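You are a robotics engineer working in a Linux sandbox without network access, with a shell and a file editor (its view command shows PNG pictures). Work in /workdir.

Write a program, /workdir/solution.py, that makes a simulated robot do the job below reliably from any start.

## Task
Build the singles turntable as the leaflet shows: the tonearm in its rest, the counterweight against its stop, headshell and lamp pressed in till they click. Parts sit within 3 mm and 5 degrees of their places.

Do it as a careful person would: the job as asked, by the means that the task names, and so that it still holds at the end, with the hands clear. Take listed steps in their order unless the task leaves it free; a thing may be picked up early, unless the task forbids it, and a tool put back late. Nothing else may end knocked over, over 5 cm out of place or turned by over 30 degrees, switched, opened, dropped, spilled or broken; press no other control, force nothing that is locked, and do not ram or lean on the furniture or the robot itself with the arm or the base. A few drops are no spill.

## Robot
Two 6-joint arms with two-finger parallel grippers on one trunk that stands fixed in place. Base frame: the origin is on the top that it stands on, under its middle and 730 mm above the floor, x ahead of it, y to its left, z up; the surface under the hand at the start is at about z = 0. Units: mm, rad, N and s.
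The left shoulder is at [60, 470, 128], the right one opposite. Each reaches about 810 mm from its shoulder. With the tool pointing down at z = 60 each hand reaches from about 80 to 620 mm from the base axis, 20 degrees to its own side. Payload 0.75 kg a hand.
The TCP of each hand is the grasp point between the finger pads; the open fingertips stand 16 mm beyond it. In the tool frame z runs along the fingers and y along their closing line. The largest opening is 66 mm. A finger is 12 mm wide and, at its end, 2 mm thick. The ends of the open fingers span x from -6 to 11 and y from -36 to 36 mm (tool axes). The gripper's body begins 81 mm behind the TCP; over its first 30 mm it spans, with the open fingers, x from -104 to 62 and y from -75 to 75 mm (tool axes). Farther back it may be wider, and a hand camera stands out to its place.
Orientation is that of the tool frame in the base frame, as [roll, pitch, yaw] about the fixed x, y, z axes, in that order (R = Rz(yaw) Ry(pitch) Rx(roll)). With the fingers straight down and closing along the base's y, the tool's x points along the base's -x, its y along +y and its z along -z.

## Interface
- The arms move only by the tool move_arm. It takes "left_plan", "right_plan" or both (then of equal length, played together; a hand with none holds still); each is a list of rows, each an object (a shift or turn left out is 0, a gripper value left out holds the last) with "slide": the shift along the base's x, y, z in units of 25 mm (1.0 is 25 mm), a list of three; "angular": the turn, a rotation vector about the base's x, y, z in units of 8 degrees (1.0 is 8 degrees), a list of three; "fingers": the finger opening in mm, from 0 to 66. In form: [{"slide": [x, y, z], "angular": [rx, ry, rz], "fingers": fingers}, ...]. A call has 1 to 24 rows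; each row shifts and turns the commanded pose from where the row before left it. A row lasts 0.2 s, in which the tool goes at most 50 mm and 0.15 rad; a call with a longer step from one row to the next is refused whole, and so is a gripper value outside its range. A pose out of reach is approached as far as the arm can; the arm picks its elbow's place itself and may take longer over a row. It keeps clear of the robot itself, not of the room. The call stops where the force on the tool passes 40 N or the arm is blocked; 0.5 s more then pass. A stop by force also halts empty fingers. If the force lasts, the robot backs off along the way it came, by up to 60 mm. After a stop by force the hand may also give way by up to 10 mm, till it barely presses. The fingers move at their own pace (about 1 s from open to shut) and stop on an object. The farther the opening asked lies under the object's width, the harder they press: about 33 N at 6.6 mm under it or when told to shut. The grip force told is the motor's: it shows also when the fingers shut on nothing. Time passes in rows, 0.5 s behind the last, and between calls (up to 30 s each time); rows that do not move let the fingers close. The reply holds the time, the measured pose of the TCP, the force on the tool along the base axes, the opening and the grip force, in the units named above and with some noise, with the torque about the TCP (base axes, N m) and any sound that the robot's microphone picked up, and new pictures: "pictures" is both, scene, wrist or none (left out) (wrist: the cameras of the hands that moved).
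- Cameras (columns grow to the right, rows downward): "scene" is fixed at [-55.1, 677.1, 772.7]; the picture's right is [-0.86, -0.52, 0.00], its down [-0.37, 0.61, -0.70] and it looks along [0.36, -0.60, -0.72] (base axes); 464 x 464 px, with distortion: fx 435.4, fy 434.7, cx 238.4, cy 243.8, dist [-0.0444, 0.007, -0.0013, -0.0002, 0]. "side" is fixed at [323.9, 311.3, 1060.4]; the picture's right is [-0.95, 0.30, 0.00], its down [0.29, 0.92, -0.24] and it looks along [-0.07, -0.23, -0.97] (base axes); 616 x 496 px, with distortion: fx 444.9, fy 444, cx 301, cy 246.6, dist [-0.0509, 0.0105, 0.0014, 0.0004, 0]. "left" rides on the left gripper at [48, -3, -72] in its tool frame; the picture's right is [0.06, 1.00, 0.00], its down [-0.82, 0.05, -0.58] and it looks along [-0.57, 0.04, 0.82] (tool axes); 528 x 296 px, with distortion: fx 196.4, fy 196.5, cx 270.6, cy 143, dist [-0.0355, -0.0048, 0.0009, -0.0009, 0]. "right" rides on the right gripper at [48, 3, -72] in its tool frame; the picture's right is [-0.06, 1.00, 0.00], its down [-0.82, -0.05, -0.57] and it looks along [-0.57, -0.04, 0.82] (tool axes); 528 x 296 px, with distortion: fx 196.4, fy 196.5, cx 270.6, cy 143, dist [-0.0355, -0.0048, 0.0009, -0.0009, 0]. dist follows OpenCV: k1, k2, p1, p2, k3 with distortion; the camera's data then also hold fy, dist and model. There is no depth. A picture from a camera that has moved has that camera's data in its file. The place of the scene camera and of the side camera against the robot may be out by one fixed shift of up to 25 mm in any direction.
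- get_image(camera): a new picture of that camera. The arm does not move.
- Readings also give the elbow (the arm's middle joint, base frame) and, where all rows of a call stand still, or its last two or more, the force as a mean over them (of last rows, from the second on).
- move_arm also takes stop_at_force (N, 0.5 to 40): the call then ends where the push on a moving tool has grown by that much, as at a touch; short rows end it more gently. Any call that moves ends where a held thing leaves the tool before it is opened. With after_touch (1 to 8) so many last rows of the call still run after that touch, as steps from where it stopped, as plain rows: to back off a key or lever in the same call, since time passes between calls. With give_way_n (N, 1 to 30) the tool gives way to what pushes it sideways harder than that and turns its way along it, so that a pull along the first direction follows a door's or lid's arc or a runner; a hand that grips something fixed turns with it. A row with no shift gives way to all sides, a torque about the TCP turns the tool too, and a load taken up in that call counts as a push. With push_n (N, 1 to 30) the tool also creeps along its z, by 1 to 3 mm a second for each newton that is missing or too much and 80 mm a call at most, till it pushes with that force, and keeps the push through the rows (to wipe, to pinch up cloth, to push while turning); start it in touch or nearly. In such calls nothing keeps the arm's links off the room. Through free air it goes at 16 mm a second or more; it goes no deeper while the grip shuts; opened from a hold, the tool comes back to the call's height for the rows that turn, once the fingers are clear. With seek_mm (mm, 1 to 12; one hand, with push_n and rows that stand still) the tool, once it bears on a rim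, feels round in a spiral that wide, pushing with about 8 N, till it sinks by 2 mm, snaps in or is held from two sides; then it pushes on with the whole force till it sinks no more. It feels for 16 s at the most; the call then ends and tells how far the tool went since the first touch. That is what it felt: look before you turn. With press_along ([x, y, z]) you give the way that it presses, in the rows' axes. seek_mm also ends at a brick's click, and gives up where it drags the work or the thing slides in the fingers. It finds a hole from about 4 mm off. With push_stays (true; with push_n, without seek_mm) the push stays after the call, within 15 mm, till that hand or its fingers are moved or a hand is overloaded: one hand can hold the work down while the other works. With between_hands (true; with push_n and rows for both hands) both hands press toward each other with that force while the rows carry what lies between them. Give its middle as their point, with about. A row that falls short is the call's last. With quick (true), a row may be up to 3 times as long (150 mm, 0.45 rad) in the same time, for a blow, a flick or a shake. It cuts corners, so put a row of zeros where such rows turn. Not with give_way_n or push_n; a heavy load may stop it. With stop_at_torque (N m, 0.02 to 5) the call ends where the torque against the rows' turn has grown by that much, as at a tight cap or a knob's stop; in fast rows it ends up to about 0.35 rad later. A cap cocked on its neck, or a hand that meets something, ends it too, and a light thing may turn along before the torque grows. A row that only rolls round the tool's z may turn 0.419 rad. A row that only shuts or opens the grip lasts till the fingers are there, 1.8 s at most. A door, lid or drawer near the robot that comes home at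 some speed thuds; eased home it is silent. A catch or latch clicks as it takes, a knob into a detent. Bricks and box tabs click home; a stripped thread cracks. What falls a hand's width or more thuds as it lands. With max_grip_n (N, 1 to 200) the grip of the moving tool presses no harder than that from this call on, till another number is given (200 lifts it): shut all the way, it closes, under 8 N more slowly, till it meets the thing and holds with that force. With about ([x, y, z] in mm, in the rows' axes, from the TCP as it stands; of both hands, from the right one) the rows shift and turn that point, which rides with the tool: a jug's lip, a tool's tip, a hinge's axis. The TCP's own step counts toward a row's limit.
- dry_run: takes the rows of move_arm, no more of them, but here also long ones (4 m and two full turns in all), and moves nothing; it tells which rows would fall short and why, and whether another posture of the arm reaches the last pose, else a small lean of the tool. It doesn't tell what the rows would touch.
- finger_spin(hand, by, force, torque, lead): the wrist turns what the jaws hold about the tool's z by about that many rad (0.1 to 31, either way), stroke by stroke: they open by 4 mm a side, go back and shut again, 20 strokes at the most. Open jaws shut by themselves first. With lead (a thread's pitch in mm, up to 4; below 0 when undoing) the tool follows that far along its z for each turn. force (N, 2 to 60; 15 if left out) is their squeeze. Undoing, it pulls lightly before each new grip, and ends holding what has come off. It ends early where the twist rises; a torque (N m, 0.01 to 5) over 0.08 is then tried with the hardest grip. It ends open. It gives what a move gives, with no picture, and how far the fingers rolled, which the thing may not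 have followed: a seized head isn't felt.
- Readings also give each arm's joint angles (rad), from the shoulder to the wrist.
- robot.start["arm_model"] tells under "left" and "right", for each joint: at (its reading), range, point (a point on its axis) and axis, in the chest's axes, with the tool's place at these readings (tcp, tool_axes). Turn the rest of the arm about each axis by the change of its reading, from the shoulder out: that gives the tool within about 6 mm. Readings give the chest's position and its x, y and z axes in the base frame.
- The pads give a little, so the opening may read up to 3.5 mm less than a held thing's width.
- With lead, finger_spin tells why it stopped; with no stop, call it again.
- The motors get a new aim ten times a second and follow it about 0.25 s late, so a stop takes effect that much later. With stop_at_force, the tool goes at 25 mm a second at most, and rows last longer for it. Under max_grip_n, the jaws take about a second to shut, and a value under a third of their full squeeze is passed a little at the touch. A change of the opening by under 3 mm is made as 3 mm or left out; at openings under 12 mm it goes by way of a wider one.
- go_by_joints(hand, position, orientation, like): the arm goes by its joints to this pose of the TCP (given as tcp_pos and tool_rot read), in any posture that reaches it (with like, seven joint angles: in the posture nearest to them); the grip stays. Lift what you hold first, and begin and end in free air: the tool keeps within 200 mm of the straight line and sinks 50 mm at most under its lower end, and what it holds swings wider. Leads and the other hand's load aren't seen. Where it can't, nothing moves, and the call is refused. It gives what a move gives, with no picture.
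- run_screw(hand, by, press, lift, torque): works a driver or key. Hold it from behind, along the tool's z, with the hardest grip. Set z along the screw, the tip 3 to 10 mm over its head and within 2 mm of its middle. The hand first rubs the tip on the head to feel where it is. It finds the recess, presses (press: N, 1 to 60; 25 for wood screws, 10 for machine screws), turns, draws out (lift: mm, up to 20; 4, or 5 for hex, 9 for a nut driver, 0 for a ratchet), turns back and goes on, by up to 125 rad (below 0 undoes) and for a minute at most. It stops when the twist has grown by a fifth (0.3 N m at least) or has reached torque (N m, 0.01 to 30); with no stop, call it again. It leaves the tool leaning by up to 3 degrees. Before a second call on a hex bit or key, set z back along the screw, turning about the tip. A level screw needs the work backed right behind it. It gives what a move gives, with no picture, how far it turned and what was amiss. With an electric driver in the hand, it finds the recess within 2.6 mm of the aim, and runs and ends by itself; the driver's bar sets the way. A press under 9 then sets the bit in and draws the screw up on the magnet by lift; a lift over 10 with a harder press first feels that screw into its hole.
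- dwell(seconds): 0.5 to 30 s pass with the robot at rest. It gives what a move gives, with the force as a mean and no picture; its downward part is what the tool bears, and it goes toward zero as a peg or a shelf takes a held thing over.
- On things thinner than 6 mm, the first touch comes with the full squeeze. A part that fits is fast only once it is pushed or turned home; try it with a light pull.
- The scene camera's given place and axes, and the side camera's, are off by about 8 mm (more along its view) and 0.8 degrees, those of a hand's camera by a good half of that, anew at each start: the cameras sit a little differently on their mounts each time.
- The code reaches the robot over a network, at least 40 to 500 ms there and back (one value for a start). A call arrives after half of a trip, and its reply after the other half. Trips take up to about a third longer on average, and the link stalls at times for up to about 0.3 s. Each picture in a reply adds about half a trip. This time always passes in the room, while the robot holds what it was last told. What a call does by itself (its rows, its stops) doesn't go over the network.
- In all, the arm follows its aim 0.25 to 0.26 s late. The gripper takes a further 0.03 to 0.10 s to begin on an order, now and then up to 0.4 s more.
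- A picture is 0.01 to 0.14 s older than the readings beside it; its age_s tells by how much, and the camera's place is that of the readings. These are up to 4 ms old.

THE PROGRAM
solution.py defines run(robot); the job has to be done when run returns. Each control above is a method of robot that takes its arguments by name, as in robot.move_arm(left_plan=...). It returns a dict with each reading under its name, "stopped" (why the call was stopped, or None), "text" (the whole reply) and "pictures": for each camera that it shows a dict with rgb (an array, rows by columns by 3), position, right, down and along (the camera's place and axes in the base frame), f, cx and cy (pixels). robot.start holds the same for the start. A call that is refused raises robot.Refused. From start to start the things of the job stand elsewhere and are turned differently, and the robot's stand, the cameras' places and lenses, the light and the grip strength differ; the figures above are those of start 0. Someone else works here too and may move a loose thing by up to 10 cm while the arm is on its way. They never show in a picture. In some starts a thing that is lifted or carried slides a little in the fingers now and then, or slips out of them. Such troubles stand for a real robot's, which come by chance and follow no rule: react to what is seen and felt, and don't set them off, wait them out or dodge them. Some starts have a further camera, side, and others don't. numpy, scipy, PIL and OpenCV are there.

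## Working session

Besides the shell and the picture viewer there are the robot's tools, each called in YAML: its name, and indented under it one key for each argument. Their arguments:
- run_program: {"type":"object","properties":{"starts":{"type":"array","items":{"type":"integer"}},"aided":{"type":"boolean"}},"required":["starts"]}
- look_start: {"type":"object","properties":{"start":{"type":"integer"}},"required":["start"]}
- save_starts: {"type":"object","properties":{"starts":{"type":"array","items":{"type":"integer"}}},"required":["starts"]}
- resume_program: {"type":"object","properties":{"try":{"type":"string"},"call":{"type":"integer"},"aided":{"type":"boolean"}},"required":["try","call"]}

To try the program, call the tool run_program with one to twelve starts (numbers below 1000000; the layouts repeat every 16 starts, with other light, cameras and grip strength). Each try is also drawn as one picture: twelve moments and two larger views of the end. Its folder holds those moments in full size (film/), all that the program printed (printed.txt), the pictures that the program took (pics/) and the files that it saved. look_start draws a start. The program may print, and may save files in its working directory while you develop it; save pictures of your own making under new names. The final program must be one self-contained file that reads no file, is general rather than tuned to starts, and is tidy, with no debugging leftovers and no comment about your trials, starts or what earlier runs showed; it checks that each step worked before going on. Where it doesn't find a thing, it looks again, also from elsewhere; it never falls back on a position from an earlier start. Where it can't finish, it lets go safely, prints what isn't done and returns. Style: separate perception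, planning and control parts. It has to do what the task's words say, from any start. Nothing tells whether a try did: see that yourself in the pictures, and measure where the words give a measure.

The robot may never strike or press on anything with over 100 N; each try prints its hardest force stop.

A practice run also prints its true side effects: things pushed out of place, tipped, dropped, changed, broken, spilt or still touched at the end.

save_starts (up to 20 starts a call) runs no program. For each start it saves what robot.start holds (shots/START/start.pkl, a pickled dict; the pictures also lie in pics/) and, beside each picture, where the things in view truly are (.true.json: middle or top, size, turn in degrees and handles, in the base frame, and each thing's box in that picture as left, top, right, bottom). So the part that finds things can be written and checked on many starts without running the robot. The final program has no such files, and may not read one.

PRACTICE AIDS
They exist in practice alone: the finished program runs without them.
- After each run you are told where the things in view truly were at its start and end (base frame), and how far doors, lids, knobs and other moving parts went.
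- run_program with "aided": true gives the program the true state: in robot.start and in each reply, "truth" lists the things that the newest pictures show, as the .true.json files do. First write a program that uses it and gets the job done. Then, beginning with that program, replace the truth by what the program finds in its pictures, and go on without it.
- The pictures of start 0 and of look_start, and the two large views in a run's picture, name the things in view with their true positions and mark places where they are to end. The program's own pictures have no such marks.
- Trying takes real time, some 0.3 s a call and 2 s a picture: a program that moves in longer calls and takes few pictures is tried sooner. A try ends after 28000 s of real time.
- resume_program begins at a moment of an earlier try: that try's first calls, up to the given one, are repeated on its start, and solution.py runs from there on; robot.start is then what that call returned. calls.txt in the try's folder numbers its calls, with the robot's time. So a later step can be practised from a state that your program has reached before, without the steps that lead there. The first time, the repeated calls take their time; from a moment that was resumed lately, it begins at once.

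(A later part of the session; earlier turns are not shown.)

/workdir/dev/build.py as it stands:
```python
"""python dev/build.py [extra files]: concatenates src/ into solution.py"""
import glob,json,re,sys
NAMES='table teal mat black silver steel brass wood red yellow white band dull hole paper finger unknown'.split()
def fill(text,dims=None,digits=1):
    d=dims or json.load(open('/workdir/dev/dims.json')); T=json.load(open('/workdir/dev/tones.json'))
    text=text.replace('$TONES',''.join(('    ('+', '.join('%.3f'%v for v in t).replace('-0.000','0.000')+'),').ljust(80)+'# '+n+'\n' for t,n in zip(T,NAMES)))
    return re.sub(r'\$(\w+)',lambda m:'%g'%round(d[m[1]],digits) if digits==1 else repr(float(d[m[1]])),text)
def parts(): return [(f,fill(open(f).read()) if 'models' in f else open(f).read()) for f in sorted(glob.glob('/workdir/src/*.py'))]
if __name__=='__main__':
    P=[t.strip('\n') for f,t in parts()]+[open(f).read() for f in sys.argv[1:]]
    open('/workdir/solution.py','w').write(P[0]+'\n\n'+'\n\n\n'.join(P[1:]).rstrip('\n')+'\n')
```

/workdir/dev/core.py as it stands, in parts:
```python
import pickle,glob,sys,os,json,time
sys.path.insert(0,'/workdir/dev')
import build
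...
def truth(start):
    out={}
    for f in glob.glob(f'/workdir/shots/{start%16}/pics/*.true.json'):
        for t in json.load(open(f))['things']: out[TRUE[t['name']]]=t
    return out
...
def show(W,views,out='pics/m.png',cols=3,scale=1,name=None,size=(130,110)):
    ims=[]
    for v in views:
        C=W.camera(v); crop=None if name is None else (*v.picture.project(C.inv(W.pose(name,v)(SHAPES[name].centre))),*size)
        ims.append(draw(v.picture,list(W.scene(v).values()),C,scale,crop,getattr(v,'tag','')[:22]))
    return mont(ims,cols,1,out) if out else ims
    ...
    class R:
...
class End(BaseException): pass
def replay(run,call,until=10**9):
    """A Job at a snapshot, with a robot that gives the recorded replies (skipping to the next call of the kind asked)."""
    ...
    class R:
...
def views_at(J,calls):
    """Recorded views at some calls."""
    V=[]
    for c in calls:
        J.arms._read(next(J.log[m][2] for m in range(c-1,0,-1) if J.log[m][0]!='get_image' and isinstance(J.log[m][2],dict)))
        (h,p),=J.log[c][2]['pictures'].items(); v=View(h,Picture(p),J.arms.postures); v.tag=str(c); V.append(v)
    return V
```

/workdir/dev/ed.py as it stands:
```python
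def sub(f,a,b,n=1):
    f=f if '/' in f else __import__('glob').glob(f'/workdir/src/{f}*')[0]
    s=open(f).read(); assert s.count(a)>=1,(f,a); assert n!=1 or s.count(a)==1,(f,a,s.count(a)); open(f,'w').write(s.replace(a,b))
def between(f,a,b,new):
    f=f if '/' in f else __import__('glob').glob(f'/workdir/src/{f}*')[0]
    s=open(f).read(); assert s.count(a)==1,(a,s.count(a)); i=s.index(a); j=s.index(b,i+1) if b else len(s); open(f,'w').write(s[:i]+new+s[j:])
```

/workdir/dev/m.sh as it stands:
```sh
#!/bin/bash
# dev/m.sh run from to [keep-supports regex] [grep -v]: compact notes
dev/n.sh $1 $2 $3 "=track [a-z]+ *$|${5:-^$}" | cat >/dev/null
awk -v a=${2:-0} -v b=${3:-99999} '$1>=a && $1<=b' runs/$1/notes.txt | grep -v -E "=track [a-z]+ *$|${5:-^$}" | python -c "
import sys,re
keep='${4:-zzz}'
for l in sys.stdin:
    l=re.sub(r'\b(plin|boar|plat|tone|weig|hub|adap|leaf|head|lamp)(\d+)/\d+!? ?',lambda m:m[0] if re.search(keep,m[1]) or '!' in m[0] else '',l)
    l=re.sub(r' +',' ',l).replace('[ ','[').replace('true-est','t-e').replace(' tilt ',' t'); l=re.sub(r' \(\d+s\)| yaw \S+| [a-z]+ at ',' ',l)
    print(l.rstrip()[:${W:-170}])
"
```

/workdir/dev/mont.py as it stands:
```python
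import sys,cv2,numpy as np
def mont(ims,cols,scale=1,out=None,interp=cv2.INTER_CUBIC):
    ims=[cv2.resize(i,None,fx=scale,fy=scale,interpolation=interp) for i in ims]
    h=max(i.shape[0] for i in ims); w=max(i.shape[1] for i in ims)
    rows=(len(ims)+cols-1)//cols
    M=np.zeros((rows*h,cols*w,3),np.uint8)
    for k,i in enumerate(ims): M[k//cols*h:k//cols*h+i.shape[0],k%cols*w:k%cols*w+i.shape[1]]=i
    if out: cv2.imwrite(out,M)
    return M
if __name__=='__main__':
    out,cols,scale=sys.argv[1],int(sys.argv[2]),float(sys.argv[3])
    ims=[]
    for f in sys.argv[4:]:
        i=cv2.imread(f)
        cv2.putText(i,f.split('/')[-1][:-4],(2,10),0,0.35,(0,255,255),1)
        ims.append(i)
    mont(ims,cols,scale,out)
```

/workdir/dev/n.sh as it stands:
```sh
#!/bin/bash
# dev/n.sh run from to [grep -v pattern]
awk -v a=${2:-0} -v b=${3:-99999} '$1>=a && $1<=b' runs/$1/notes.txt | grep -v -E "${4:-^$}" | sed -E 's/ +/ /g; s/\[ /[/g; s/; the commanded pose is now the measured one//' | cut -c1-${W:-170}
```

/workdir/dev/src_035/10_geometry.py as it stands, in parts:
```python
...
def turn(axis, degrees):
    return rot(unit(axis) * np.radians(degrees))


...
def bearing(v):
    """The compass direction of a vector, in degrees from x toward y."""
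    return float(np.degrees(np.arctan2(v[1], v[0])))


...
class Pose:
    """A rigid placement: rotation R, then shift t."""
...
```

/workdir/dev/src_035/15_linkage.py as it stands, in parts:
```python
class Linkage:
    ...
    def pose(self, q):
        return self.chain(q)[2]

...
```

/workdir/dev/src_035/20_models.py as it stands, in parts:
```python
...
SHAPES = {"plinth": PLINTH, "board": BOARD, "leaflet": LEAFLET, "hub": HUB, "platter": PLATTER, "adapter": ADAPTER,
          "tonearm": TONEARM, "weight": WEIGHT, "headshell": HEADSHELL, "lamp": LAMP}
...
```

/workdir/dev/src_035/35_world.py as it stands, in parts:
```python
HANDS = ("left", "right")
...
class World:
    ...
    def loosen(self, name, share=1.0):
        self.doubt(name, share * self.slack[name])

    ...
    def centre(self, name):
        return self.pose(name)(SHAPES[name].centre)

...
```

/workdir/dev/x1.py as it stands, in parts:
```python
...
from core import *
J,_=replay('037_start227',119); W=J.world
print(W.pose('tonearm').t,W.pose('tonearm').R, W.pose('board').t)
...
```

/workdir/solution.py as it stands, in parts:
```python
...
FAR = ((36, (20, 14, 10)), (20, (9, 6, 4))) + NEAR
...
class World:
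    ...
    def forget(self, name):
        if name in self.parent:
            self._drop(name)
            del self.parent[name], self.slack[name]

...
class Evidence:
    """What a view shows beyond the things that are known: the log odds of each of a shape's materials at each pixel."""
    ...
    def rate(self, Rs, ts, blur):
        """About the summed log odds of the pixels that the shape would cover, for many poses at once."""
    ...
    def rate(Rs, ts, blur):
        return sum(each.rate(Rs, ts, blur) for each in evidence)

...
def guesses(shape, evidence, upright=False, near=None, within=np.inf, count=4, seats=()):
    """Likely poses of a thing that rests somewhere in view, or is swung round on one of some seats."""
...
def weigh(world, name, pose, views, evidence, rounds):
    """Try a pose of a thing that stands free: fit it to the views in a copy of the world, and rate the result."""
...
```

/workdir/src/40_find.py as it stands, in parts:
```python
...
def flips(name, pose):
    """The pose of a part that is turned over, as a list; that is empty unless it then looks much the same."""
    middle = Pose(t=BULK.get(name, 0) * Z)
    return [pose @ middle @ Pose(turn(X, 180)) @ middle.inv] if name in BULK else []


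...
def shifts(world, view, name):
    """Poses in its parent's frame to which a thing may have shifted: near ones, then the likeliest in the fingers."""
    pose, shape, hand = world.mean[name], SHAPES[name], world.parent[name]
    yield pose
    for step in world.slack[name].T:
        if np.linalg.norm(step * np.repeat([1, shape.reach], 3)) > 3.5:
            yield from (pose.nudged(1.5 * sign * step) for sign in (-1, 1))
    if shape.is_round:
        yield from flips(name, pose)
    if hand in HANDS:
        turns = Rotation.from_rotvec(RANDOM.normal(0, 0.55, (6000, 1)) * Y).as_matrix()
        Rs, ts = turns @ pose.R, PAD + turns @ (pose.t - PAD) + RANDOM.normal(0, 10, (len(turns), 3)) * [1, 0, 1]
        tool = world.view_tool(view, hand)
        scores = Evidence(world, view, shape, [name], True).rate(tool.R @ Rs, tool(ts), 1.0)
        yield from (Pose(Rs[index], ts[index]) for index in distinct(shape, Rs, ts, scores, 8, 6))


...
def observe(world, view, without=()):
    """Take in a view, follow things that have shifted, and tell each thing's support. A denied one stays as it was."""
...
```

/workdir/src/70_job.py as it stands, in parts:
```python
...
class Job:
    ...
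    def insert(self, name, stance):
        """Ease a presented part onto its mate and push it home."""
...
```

View /workdir/pics/m.png

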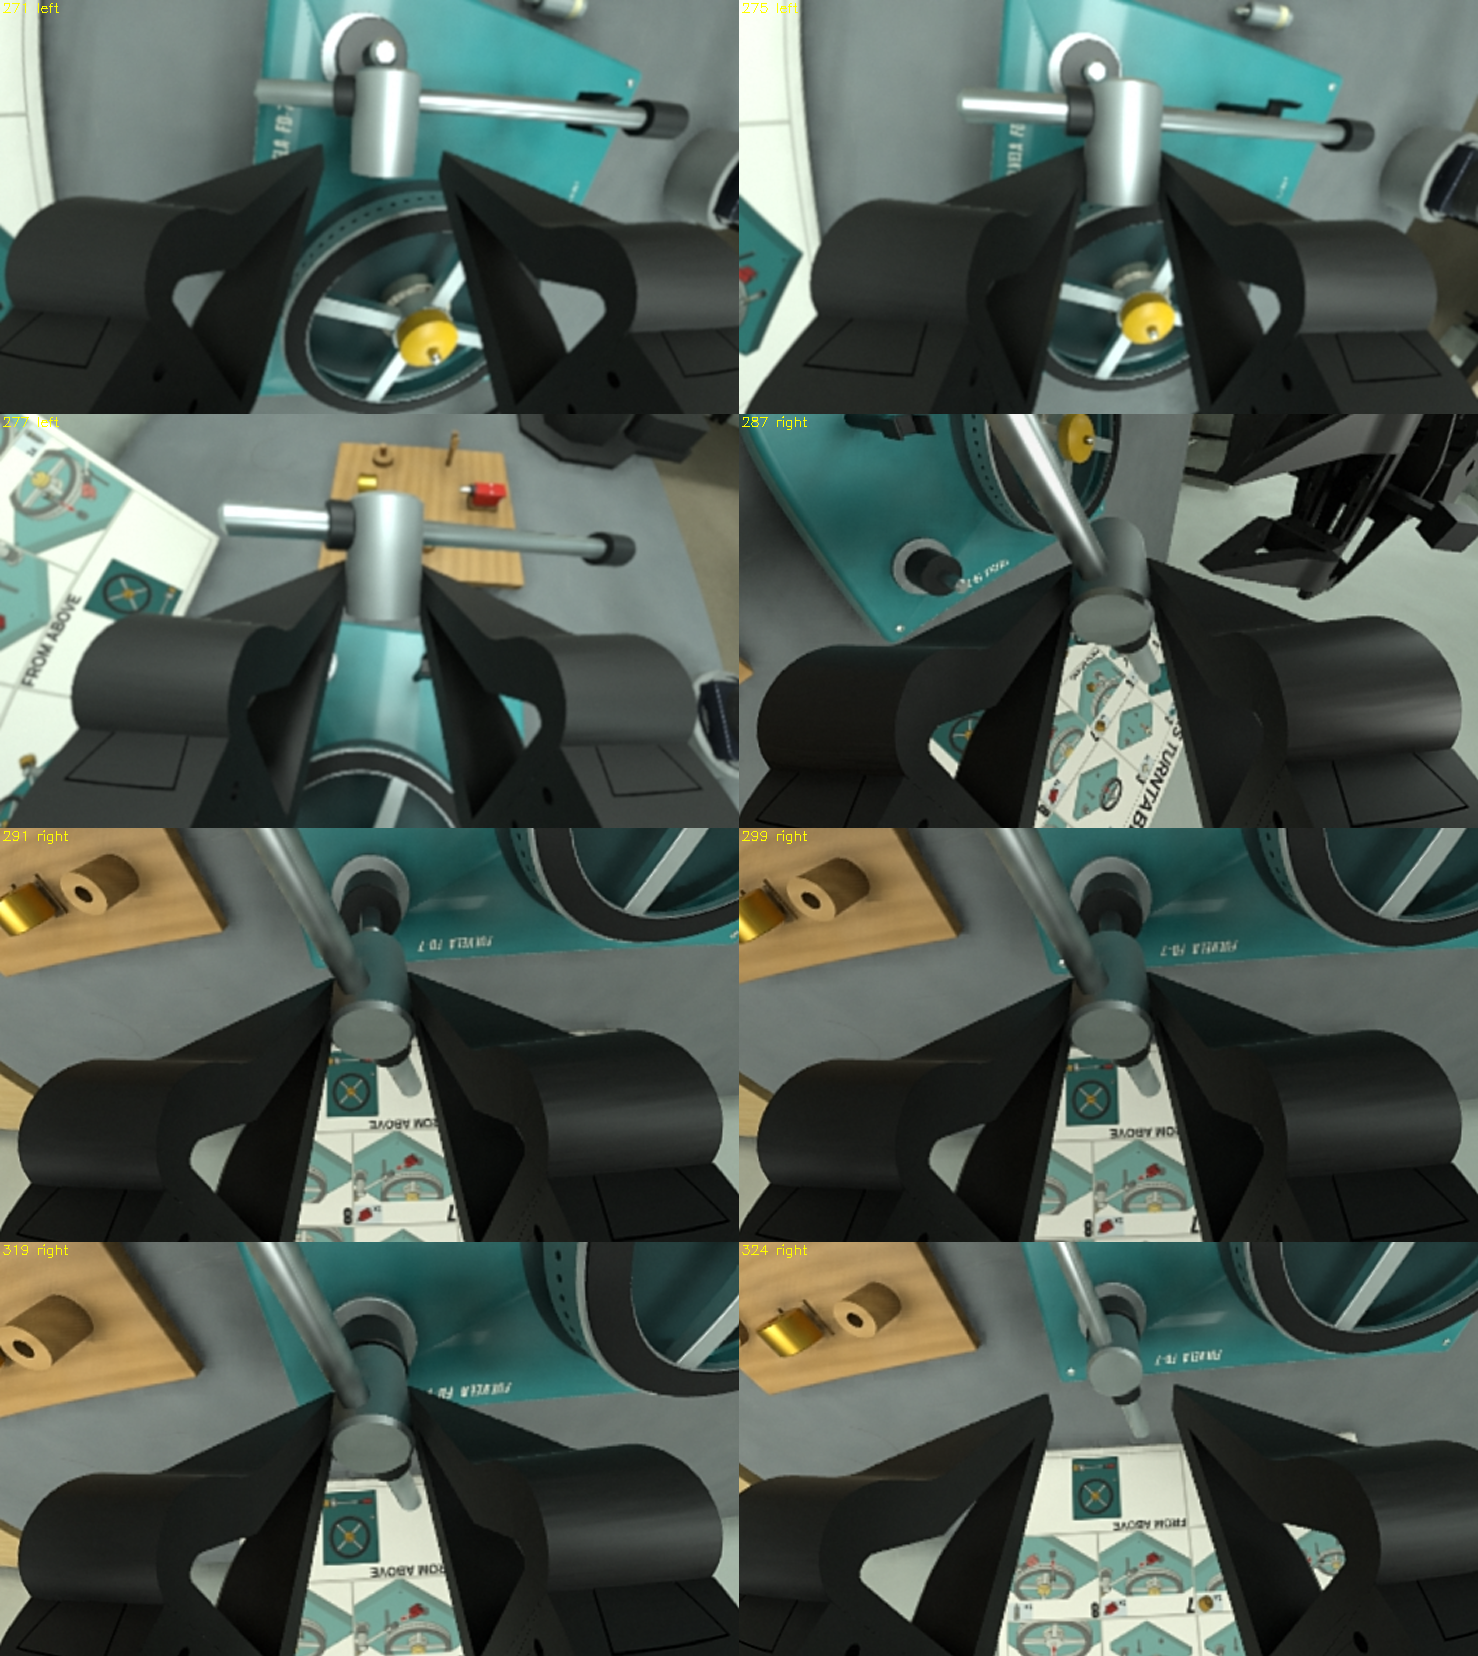

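```bash
cd /workdir && export OMP_NUM_THREADS=1 OPENBLAS_NUM_THREADS=1 && python - <<'E'
import sys; sys.path.insert(0,'dev')
from ed import *
sub('40','''        yield from flips(name, pose)
''','''        yield from flips(name, pose)
    elif name == "tonearm":
        yield from (pose @ Pose(turn(Z, angle)) for angle in (8, -8, 16, -16, 26, -26))
''')
E
cat > dev/x2.py <<'E'
import sys; sys.path.insert(0,'/workdir/dev')
from core import *
J,_=replay('037_start227',287); W=J.world; ims=[]
for c in (291,295,299,301):
    v,=views_at(J,[c]); W.loosen('tonearm',0.25); t=time.time()
    s=observe(W,v)['tonearm']; P=W.pose('tonearm',v)
    tr=[t for t in J.log[c][2]['truth'] if t['name']=='tonearm']
    print(c,round(s.share,2),round(s.count),P(SHAPES['tonearm'].centre),tr and tr[0]['centre'],bearing(P.R[:,0]),tr and tr[0]['yaw'],round(time.time()-t))
    ims+=show(W,[v],None,scale=1.5)
mont(ims,2,1,'pics/m.png')
E
python dev/x2.py
```

```text
291 0.75 149 [359.88 -15.28 131.85] [360.0, -14.0, 130.0] 15.33080087820113 -74.0 1
295 0.41 94 [360.68 -14.32 131.41] [360.0, -13.0, 130.0] 15.605846404464554 -74.0 3
299 0.75 151 [362.46 -16.13 122.75] [361.0, -15.0, 121.0] 15.141156621114035 -75.0 0
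301 0.75 149 [360.01 -15.47 120.49] [359.0, -15.0, 119.0] 15.416096795499415 -74.0 0
```

View /workdir/pics/m.png

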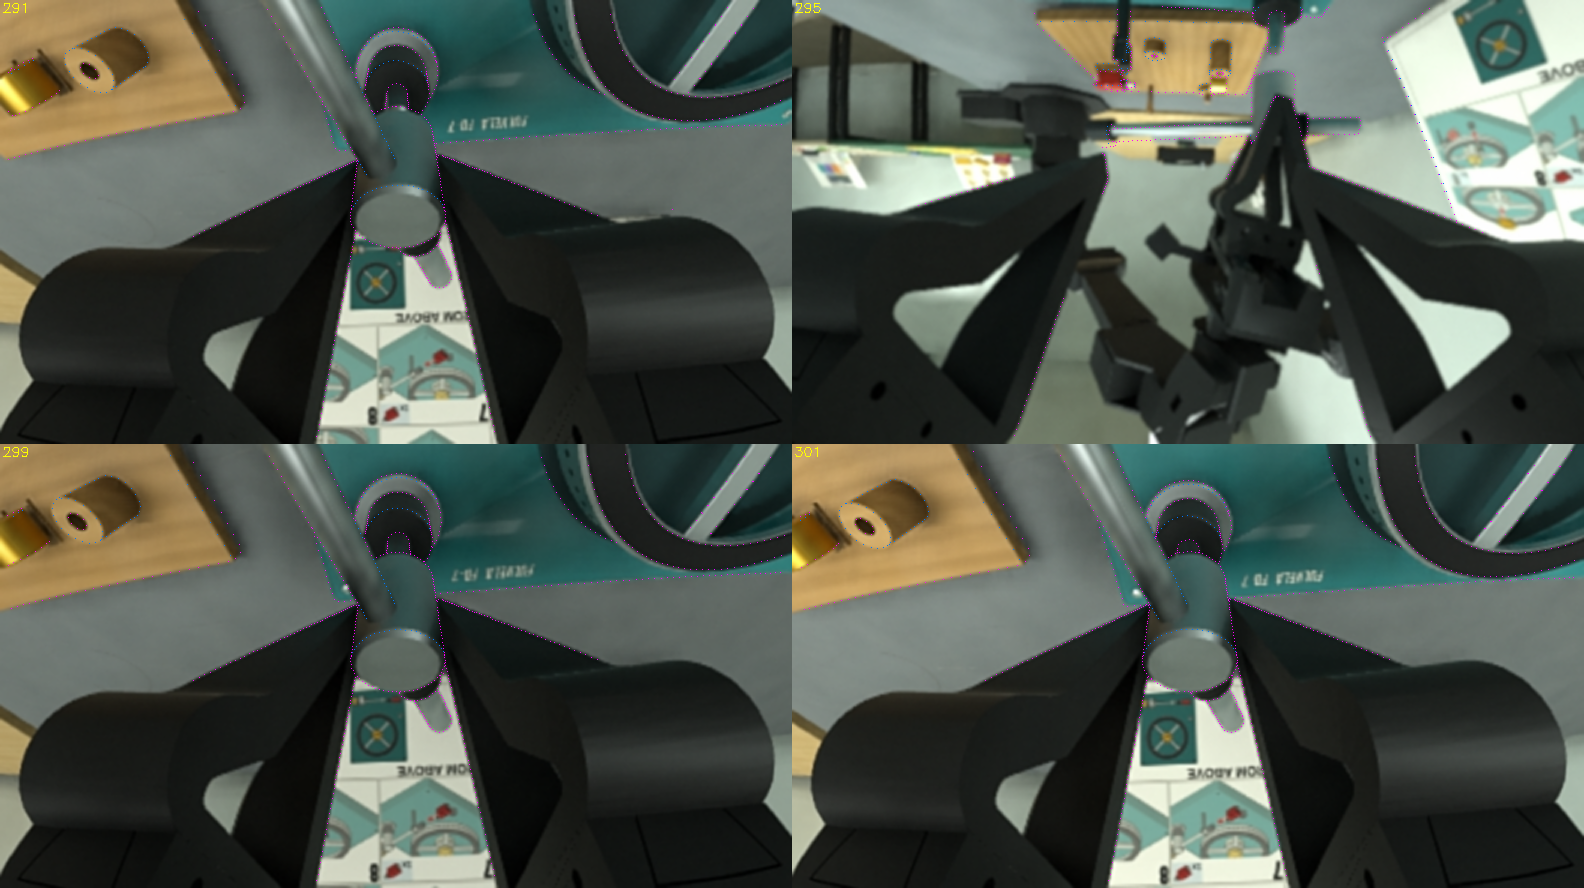

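```bash
cd /workdir && for r in 216 213 208 229 222; do echo == $r; grep "^ *[0-9]* fit \|UNABLE\|hand_over [a-z]* (\|put_down [a-z]* (" runs/037_start$r/notes.txt | cut -c1-110 | sed 's/  */ /g' | tr '\n' '|'; echo; done
```

```text
== 216
 24 fit hub (377s)| 80 UNABLE home_in right : the right hand does not come to rest where it should| 81 fit hub (586s)| 113 fit platter (657s)| 146 fit adapter (744s)| 177 fit tonearm (841s)| 209 UNABLE insert tonearm : the tonearm has shifted in the fingers| 210 fit tonearm (905s)| 241 fit weight (1011s)| 270 fit headshell (1095s)| 303 fit lamp (1162s)|
== 213
 24 fit hub (407s)| 61 fit platter (504s)| 92 fit adapter (580s)| 120 fit tonearm (678s)| 164 fit weight (758s)| 202 UNABLE release weight : the weight does not seem to sit right| 204 fit weight (828s)| 246 fit headshell (918s)| 281 fit lamp (996s)|
== 208
 24 fit hub (417s)| 55 fit platter (494s)| 74 UNABLE present platter : the platter has slipped out of the fingers| 74 fit platter (561s)| 86 UNABLE grasp platter : the platter is no longer where it was| 86 fit platter (599s)| 123 fit adapter (709s)| 151 fit tonearm (807s)| 196 fit weight (887s)| 212 UNABLE take weight : the weight has slipped out of the fingers| 215 fit weight (938s)| 255 fit headshell (1046s)| 285 fit lamp (1115s)| 300 hand_over lamp (1236s)|
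== 229
 24 fit hub (402s)| 64 fit platter (500s)| 95 fit adapter (587s)| 126 fit tonearm (649s)| 156 fit weight (707s)| 174 UNABLE present weight : the weight has slipped out of the fingers| 177 fit weight (739s)| 227 fit headshell (851s)| 257 fit lamp (901s)|
== 222
 24 fit hub (406s)| 45 hand_over hub (541s)| 89 fit platter (605s)| 119 fit adapter (683s)| 137 put_down adapter (774s)| 177 fit tonearm (862s)| 208 fit weight (909s)| 238 fit headshell (969s)| 267 fit lamp (1030s)| 282 put_down lamp (1207s)|
```

```bash
cd /workdir && W=190 dev/m.sh 037_start216 24 113 "hub" "locate plinth|sight plinth"; W=190 dev/m.sh 037_start216 303 500 "lamp" | cut -c1-170 | awk 'NR<70'
```

```text
 24 =sight board [m2520 s0.73/371 o2.8] [m2520 s0.73/371 o2.8] [m1787 s0.60/394 o2.0] 43s
 24 =sight leaflet [m299 s0.37/33 o0.5] [m189 s0.23/35 o0.3] [m60 s0.23/44 o0.1] 41s
 24 =sight platter [m184 s0.80/326 o0.4] [m183 s0.80/332 o0.4] [m182 s0.80/325 o0.4] 52s
 24 =sight hub [m-1 s0.21/115 o1.3] [m-2 s0.21/113 o1.3] [m-2 s0.19/127 o1.4] 45s
 24 =sight adapter [m41 s0.60/156 o0.3] [m37 s0.57/158 o0.3] [m30 s0.56/146 o0.3] 48s
 24 =sight lamp [m16 s0.48/103 o1.0] [m5 s0.43/131 o0.6] [m5 s0.43/131 o0.6] 43s
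 24 fit hub
 24 locate hub
 28 =look right 5s
 30 =look right
 30 =sight hub [m24 s0.31/145 o0.5] [m22 s0.28/139 o0.5] [m22 s0.26/170 o0.5] 11s
 33 =look right
 36 =look right
 36 =sight hub [m-5 s0.32/137 o0.2] [m-15 s0.29/147 o0.2] [m-15 s0.29/147 o0.2] 11s
 38 =look right 6s
 40 =look right
 42 =look right
 42 =sight hub [m135 s0.32/84 o1.5] [m132 s0.31/92 o1.5] [m132 s0.31/92 o1.5] 10s
 44 =look right
 47 =look right
 47 =sight hub [m-21 s0.25/116 o-0.1] [m-26 s0.21/116 o-0.1] [m-27 s0.24/114 o-0.1] 9s
 49 =track lamp 5s
 49 =look right 7s
 51 =look right
 53 =look right
 53 =sight hub [m138 s0.79/56 o2.6] [m138 s0.79/56 o2.6] [m136 s0.79/56 o2.5] 8s
 55 =look right
 58 =look right
 58 =sight hub [m456 s0.83/161 o2.5] [m455 s0.83/160 o2.5] [m455 s0.83/160 o2.5] 9s
 58 =locate hub [163.5 -198.1 39.5] t0.4 t-e [4.5 0.1 -0.5] t0
 58 =sits hub False aside 331.1 short -22.6 t0.3 [163.5 -198.1 39.5] t0.4 t-e [4.5 0.1 -0.5] t0
 58 take hub
 58 =choose_grip hub <right w50 d8 lean20 op66 c0.8> 8s
 58 grasp hub
 61 =look right hub86/67
 63 =look right hub85/91
 64 =home_in right 1.61
 65 =grasp hub [-8.9 0. 39.2] gap 48.4
 67 =look right hub76/161 | held [-8.1 -0.1 39.9] ax [18.6 -0. -54.2] gap 48.4 | [163.1 -199.2 81.6] t1.4 t-e [4.9 0.2 -0.6] t0
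 67 =take hub [163.1 -199.2 81.6] t1.4 t-e [4.9 0.2 -0.6] t0
 67 =make_ready hub <right w50 d8 lean19 op66 c3.9>
 67 present hub
 70 =look right hub75/160 | held [-8.9 -0.1 39.3] ax [19. 0.1 -54. ] gap 48.4 | [333.4 88.7 112.4] t0.4 t-e [0.6 2.3 -1.4] t1
 72 =look right hub73/160 | held [-8.9 -0.1 39.2] ax [19. 0. -54.] gap 48.4 | [331.9 88.8 98.6] t0.5 t-e [0.1 2.2 -1.6] t1
 80 UNABLE home_in right : the right hand does not come to rest where it should
 81 =withdraw hub aside 3.6 short 48.0 t0.7
 81 fit hub
 85 =sight lamp [m-11 s0.32/40 o0.8] [m-21 s0.32/33 o0.7] [m-21 s0.32/33 o0.7]
 85 =look left lamp28/44! 6s
 87 =look left
 87 =make_ready hub <right w50 d8 lean19 op66 c4.4>
 87 present hub
 92 =track hub [-12.1 -0.3 48. ]
 92 =look right hub74/141 | held [-10.9 -0.4 48.1] ax [16.5 0.5 -54.9] gap 48.0 | [330. 87.9 105.4] t3.4 t-e [-0. 3.1 -1.4] t3
 92 look_across hub
 95 =look left hub60/94
 97 =look_across hub [329.7 88.4 101.3] t0.8 t-e [-0.7 1.6 -1.3] t2
 99 =look right hub72/135 | held [-12.3 -0.2 47.8] ax [18.6 0.3 -54.2] gap 48.0 | [331.7 87.9 101. ] t0.9 t-e [0.3 3.1 -1. ] t2
 105 =home_in right 0.96 8s
 105 =present hub aside 0.7 short 30.6 t0.1
 105 insert hub
 107 =press right 4N aside 0.4 short -0.1 t0.3 gap 48.0
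 108 =look right hub76/142 | held [-12.2 -0.4 47.4] ax [18.5 0.5 -54.2] gap 48.0 | [329.8 87.1 62.2] t0.4 t-e [0.2 2.9 -1.2] t0
 109 =push right 7N off [0.2 0.2 -0.4] [0.3 0.1 -0.1] F[-0.1, 2.0, 1.6] aside 0.6 short -0.2 t0.5
 110 =insert hub aside 0.6 short 0.1 t0.5
 110 release hub
 113 =look right hub82/65
 113 =release hub aside 0.1 short -0.1 t0.0
 113 =sits hub True aside 0.1 short -0.1 t0.0 [329.7 86.8 61.9] t0.0 t-e [0.3 3.2 -0.9] t0
 113 fit platter
 113 locate platter
 303 =look right
 303 =release headshell aside 0.1 short -0.0 t0.0
 303 =sits headshell True aside 0.1 short -0.0 t0.0 [250.2 -58. 98.5] t0.4 t-e [2.8 2. -1.5] t90
 303 fit lamp
 303 locate lamp
 308 =look left
 311 =look left
 311 =sight lamp [m2 s0.32/147 o0.3] [m1 s0.29/147 o0.4] [m-6 s0.27/160 o0.3] 7s
 313 =look left
 313 =sight lamp [m14 s0.30/233 o0.5] [m13 s0.31/242 o0.5] [m12 s0.31/235 o0.5] 9s
 316 =look left
 316 =sight lamp [m10 s0.28/254 o0.5] [m6 s0.30/268 o0.4] [m4 s0.27/260 o0.5] 12s
 318 =look left
 320 =look left
 325 =look right
 325 =sight lamp [m-27 s0.35/31 o0.9] [m-28 s0.35/34 o1.0] [m-31 s0.29/24 o0.8]
 328 =look left
 330 =look left
 332 =look left
 332 =sight lamp [m-34 s0.38/16 o0.6] [m-35 s0.33/20 o0.7] [m-36 s0.30/18 o0.6]
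 334 =look left
 337 =look left
 340 =look right
 340 =sight lamp [m10 s0.41/60 o1.0] [m5 s0.37/62 o0.7] [m5 s0.37/62 o0.7]
 343 =look right
 346 =look right
 346 =sight lamp [m-23 s0.44/109 o0.2] [m-35 s0.34/98 o0.2] [m-36 s0.34/89 o0.2]
 349 =look left
 351 =look left
 353 =look left
 353 =sight lamp [m11 s0.39/70 o0.8] [m10 s0.41/74 o0.7] [m9 s0.38/72 o0.7]
 356 =look left
 359 =look left
 359 =sight lamp [m-23 s0.34/110 o0.4] [m-33 s0.29/169 o0.3] [m-42 s0.25/142 o0.3]
 363 =look right
 366 =look left
 370 =look right
 370 =sight lamp [m-30 s0.40/66 o0.6] [m-30 s0.46/27 o0.9] [m-31 s0.43/56 o0.4]
 374 =look left
 377 =look right
 380 =look left
 380 =sight lamp [m32 s0.71/35 o1.6] [m24 s0.63/30 o1.3] [m16 s0.60/28 o1.1]
 383 =look right
 385 =look right
 385 =sight lamp [m118 s0.73/146 o1.7] [m117 s0.71/164 o1.6] [m115 s0.74/140 o1.7]
 385 =locate lamp [355.8 -213.9 24.4] t92.3 t-e [4.2 4.9 -0.4] t90
 385 =sits lamp False aside 283.0 short -44.2 t92.2 [355.8 -213.9 24.4] t92.3 t-e [4.2 4.9 -0.4] t90
 385 take lamp
 385 =choose_grip lamp <right w14 d13 lean40 op32 c4.4> 17s
 385 grasp lamp
 389 =look right lamp76/69
 391 =look right lamp77/91
 392 =home_in right 1.18
 393 =grasp lamp [-17.6 0. 28.1] gap 13.7
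 395 =look right lamp73/101 | held [-15.8 0. 26.6] ax [43.7 0.1 -37. ] gap 13.7 | [354.8 -211.4 68.5] t90.0 t-e [6.2 2.4 -1.5] t90
 395 =take lamp [354.8 -211.4 68.5] t90.0 t-e [6.2 2.4 -1.5] t90
 395 =make_ready lamp <right w14 d13 lean50 op23 c7.9>
 395 present lamp
 398 =track board [391.9 -267.4 -0.4]
 398 =look right lamp73/104 | held [-15.7 0.2 26.3] ax [44.6 -0.1 -36. ] gap 13.7 | [226. 14.5 101.2] t2.1 t-e [2. 3.5 -4.2] t1
 398 look_across lamp
 401 =look left lamp65/76
 403 =look_across lamp [226.2 13.8 94.7] t2.5 t-e [1.8 2.2 -0.7] t2
 405 =look right lamp70/99 | held [-16.4 0.1 27.3] ax [44.8 0.3 -35.7] gap 13.7 | [225.5 13.7 93.5] t0.3 t-e [2.5 3.3 -2.5] t1
 406 =home_in right 0.57
 406 =present lamp aside 0.2 short 13.4 t0.3
 406 insert lamp
 408 =press right 4N aside 0.4 short 10.6 t0.3 gap 13.7
 409 =look right lamp74/103 | held [-15.6 0.2 26.3] ax [44.8 0.1 -35.8] gap 13.7 | [226.2 12.8 83.8] t0.4 t-e [2.8 3.2 -3.8] t1
```

```bash
cd /workdir && export OMP_NUM_THREADS=1 OPENBLAS_NUM_THREADS=1 && head -12 runs/037_start216/notes.txt | cut -c1-200; cat > dev/x3.py <<'E'
import sys; sys.path.insert(0,'/workdir/dev')
from core import *
J,_=replay(sys.argv[1],24); W=J.world
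for n in W.parent: print(n,W.centre(n),W.pose(n).R[:,2])
print(J.motion.lost)
for h in HANDS: print(h,W.mean[h,'mount'].t-J.arms.mounts[h].t,np.degrees(W.mean[h,'joints'][:6]),W.mean[h,'tool'].t)
show(W,W.views,'pics/m.png',2,1.5)
E
python dev/x3.py 037_start216
```

```text
   2 survey  (1s)
  24  =sight plinth [m5725 s0.70/1286 o2.8] [m5724 s0.70/1286 o2.8] [m5723 s0.70/1286 o2.8]  52s
  24  =sight board [m2520 s0.73/371 o2.8] [m2520 s0.73/371 o2.8] [m1787 s0.60/394 o2.0]  43s
  24  =sight leaflet [m299 s0.37/33 o0.5] [m189 s0.23/35 o0.3] [m60 s0.23/44 o0.1]  41s
  24  =sight platter [m184 s0.80/326 o0.4] [m183 s0.80/332 o0.4] [m182 s0.80/325 o0.4]  52s
  24  =sight hub [m-1 s0.21/115 o1.3] [m-2 s0.21/113 o1.3] [m-2 s0.19/127 o1.4]  45s
  24  =sight adapter [m41 s0.60/156 o0.3] [m37 s0.57/158 o0.3] [m30 s0.56/146 o0.3]  48s
  24  =sight lamp [m16 s0.48/103 o1.0] [m5 s0.43/131 o0.6] [m5 s0.43/131 o0.6]  43s
  24 fit hub (377s)
  24  locate hub (377s)
  28   =track board   
  28   =look right plin70/24 boar57/108 tone60/59 weig83/37  5s
plinth [324.53  47.67  53.35] [-0.  0.  1.]
board [ 391.97 -261.61   30.  ] [-0.  0.  1.]
tonearm [ 405.69 -338.49   43.02] [-0.01  0.03  1.  ]
weight [ 462.21 -270.9    32.05] [ 1.   -0.04  0.01]
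headshell [ 320.09 -263.78   35.1 ] [-0.01 -0.    1.  ]
platter [351.28 408.14  12.65] [-0.01  0.01  1.  ]
adapter [168.48 -12.93   7.06] [0.   0.01 1.  ]
lamp [550.9  114.65  11.03] [ 0.05  1.   -0.05]
{'leaflet': array([ 771.78, -174.23,  132.5 ]), 'hub': array([ 545.11, -246.2 ,   69.89])}
left [-6.7   1.57  5.04] [-0.01 -0.06 -0.24 -1.51 -1.04 -2.12] [ 2.42 -0.1   0.27]
right [ 2.29 -1.62 -3.33] [-0.1   0.15 -0.41 -2.22  2.4  -0.97] [ 2.12 -0.48 -1.  ]
```

View /workdir/pics/m.png

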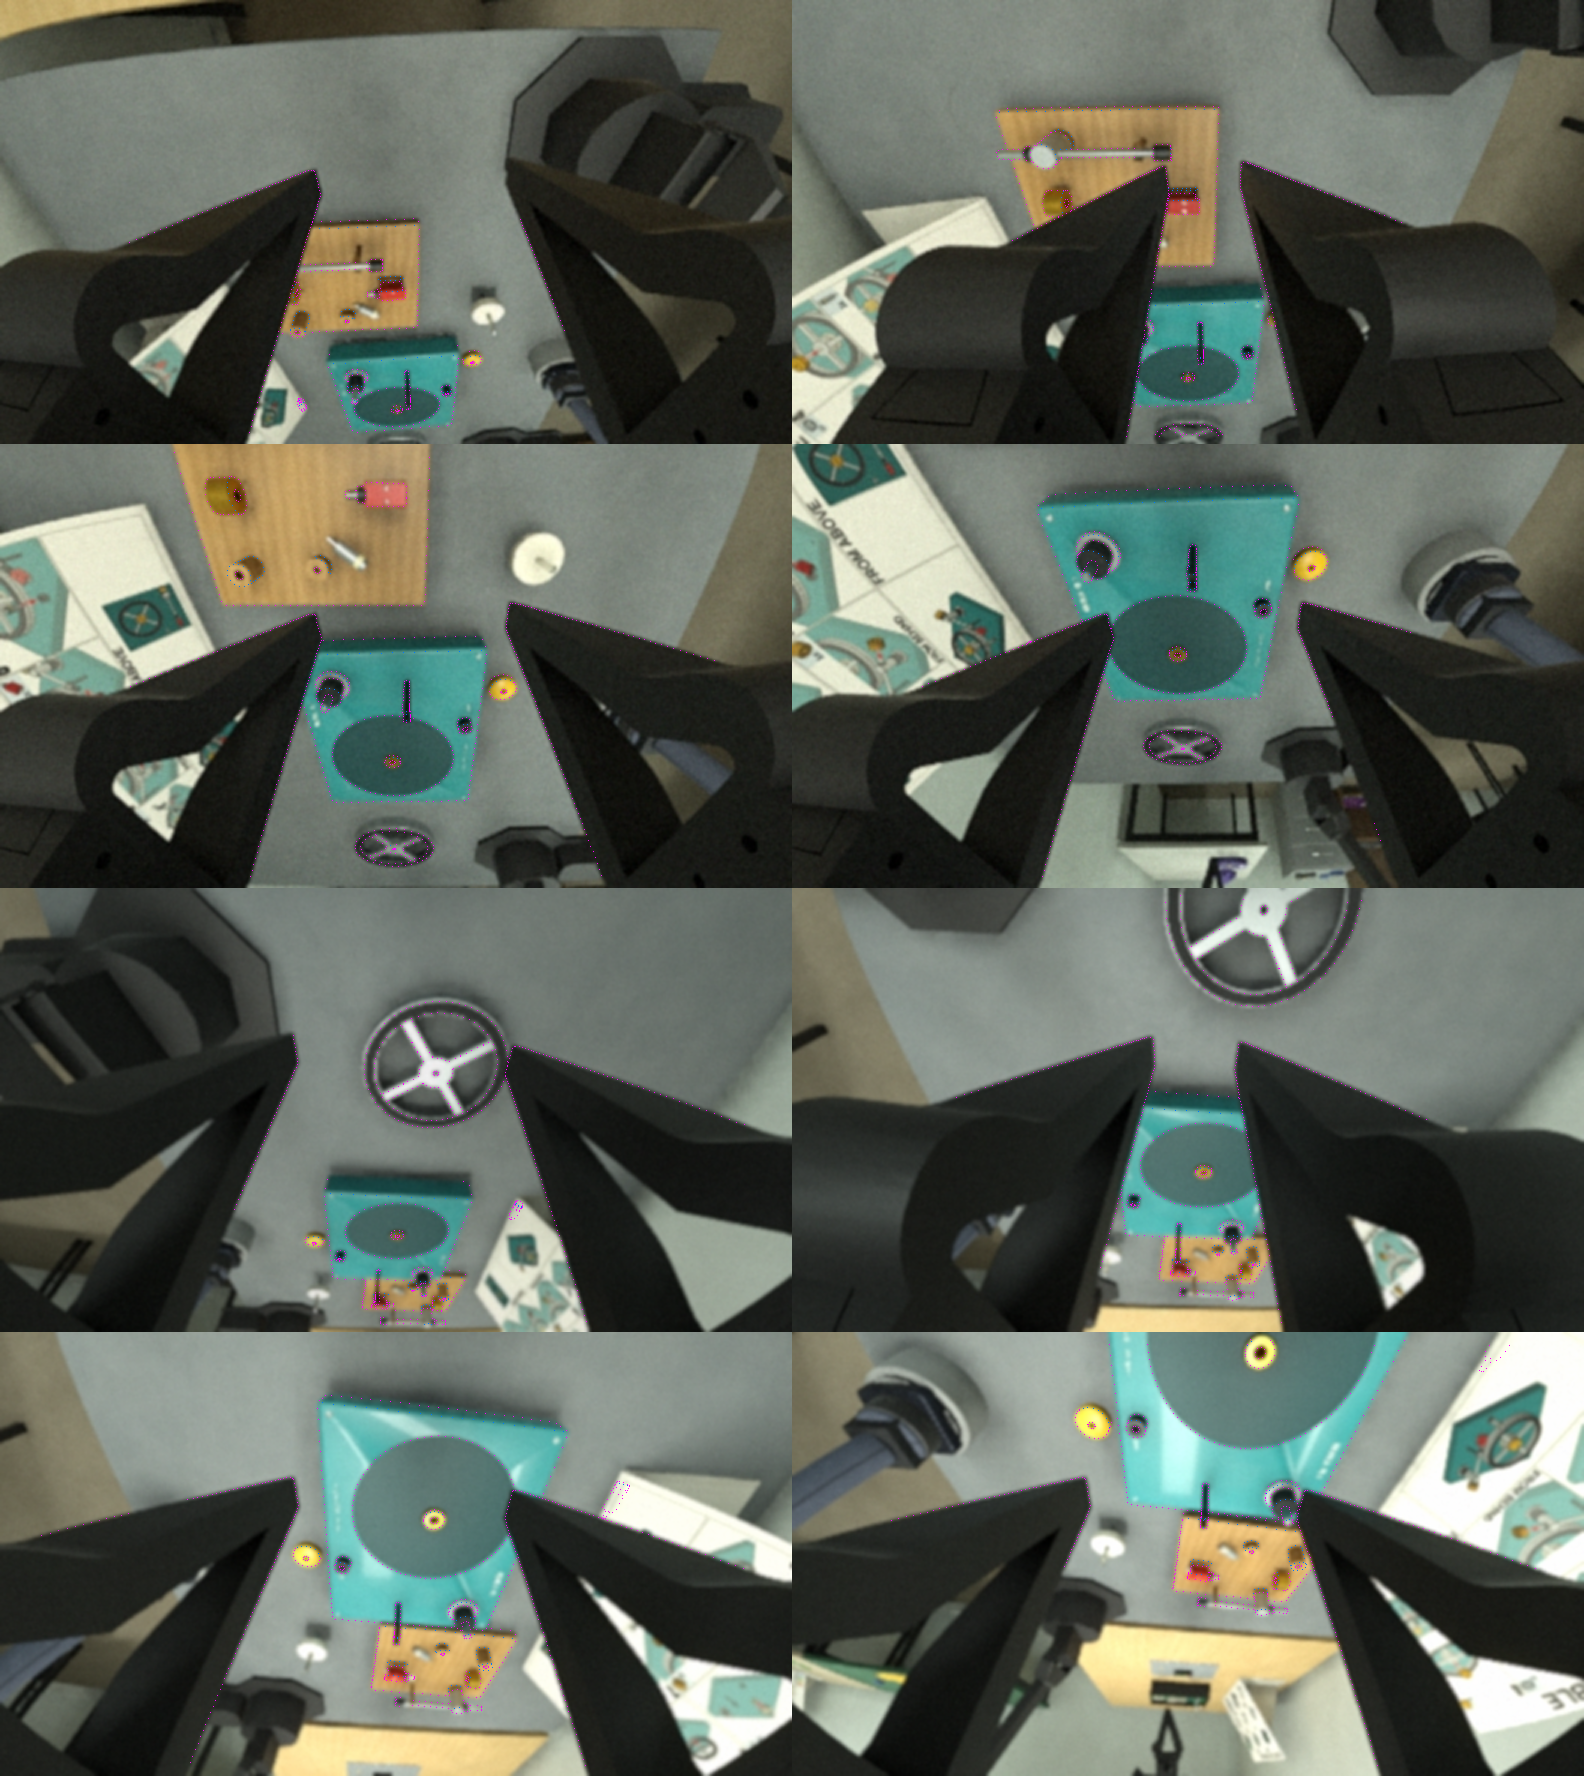

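```bash
cd /workdir && export OMP_NUM_THREADS=1 OPENBLAS_NUM_THREADS=1 && for f in runs/03[3-7]_*/notes.txt; do echo -n "$(echo $f | cut -c15-17):"; grep -m1 "=sight leaflet" $f | grep -o "\[m[^]]*\]" | head -1 | tr -d '\n[]'; echo -n "  "; done; echo; grep -n -B1 -A10 "^LEAFLET" solution.py; cat > dev/x4.py <<'E'
import sys; sys.path.insert(0,'/workdir/dev')
from core import *
run=sys.argv[1]
J,_=replay(run,24); W=J.world; V=list(W.views)
for n in ('lamp','adapter','platter','hub','leaflet'): W.forget(n)
T=truth(int(run.split('start')[1]))['leaflet']; print(T['centre'],T['yaw'])
sh=SHAPES['leaflet']; ev=[Evidence(W,v,sh,['leaflet']) for v in V]
R=turn(Z,T['yaw']+90); P=Pose(R,(np.array(T['centre'])-R@sh.centre)*[1,1,0])
print('true rate',[round(e.rate(P.R[None],P.t[None],1.0)[0]) for e in ev])
f=weigh(W,'leaflet',P,V,ev,FAR); print(round(f.merit),f.support,f.odds,f.pixels,f.world.centre('leaflet'),bearing(f.world.pose('leaflet').R[:,0]))
show(f.world,V,'pics/m.png',4,0.8)
for k in range(4):
    t=time.time(); g=guesses(sh,ev,True)
    print([(p(sh.centre)[:2].round().tolist(),round(bearing(p.R[:,0])),round(sum(e.rate(p.R[None],p.t[None],1.0)[0] for e in ev))) for p in g],round(time.time()-t))
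E
python dev/x4.py 037_start216
```

```text
160:m746 s0.69/56 o0.5  161:m1696 s0.75/93 o0.8  162:m1050 s0.75/65 o0.7  163:m742 s0.76/42 o0.6  164:m1096 s0.75/65 o0.8  165:m829 s0.74/51 o0.5  166:m1681 s0.71/75 o1.0  167:m1592 s0.74/104 o0.8  168:m243 s0.38/33 o0.6  169:m1083 s0.76/67 o0.7  170:m1484 s0.73/90 o0.8  171:m2168 s0.73/101 o1.0  172:m758 s0.76/63 o0.5  173:m1222 s0.78/57 o0.8  174:m750 s0.73/44 o0.7  175:m1457 s0.76/77 o0.7  176:m662 s0.72/60 o0.4  177:m1969 s0.73/101 o1.0  178:m826 s0.77/61 o0.6  179:m586 s0.72/41 o0.4  180:m1189 s0.75/73 o0.8  181:m1084 s0.72/56 o0.7  182:m1326 s0.73/72 o0.9  183:m1710 s0.74/99 o0.9  184:m854 s0.77/46 o0.7  185:m1339 s0.76/57 o0.9  186:m1445 s0.72/89 o0.7  187:m1121 s0.75/99 o0.6  188:m791 s0.76/65 o0.5  189:m697 s0.78/59 o0.6  190:m857 s0.78/47 o0.8  191:m1091 s0.73/81 o0.6  192:m738 s0.72/60 o0.4  193:m2139 s0.74/99 o1.1  194:m1497 s0.75/73 o0.9  195:m347 s0.75/43 o0.3  200:m170 s0.27/36 o0.3  208:m428 s0.70/56 o0.3  211:m884 s0.76/43 o0.7  213:m338 s0.77/56 o0.2  216:m299 s0.37/33 o0.5  220:m983 s0.76/68 o0.7  222:m621 s0.78/43 o0.5  224:m1113 s0.71/60 o0.7  227:m693 s0.74/46 o0.6  229:m815 s0.76/56 o0.5  236:m1065 s0.76/67 o0.7  238:m456 s0.77/46 o0.5  
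475-
476:LEAFLET = Shape([
477-    Hull([(x + back, y, z) for x, z in ((-91.7, 0), (50.7, 265)) for y in (-209.8, 209.8) for back in (0, 2)], PAPER, 0.3),
478-    *(Hull([(x, y + side, z) for x, z in ((-98.8, 0), (97.1, 0), (6.3, 184.3)) for side in (-1, 1)], PAPER, 0.3)
479-      for y in (-209.1, 209.1))])
480-
481-HUB = Shape([
482-    rod(Z, ORIGIN, 0, 29.6, 3.2, STEEL),
483-    rod(Z, ORIGIN, 29.6, 41.3, 25, WHITE),
484-    rod(Z, ORIGIN, 41.3, 74.7, 3.3, STEEL),
485-    rod(Z, ORIGIN, 74.7, 77.2, 3.3, STEEL, 0.5, 1.8)], is_round=True)
486-
[655.0, -49.0, 133.0] -86.0
true rate [0, 4208, 15105, 12904, 0, 0, -4560, -25366]
233 Support(share=np.float64(0.7480574202741244), count=np.float64(44.931)) 10857.509521484375 63137.0 [653.02 -55.2  132.5 ] 3.165355450185144
[([769.0, -184.0], 76, 25042), ([737.0, -138.0], 63, 22987), ([754.0, -211.0], 64, 21360), ([769.0, -149.0], -81, 18110)] 2
[([738.0, -141.0], 61, 24631), ([735.0, -170.0], 56, 24860), ([768.0, -190.0], 74, 24282), ([777.0, -133.0], 90, 22327)] 2
[([770.0, -177.0], 78, 25111), ([733.0, -174.0], 55, 24927), ([738.0, -140.0], 62, 24329), ([785.0, -112.0], 95, 21525)] 2
[([770.0, -181.0], 77, 25147), ([738.0, -141.0], 61, 24444), ([728.0, -180.0], 48, 23023), ([727.0, -155.0], 53, 20888)] 2
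```

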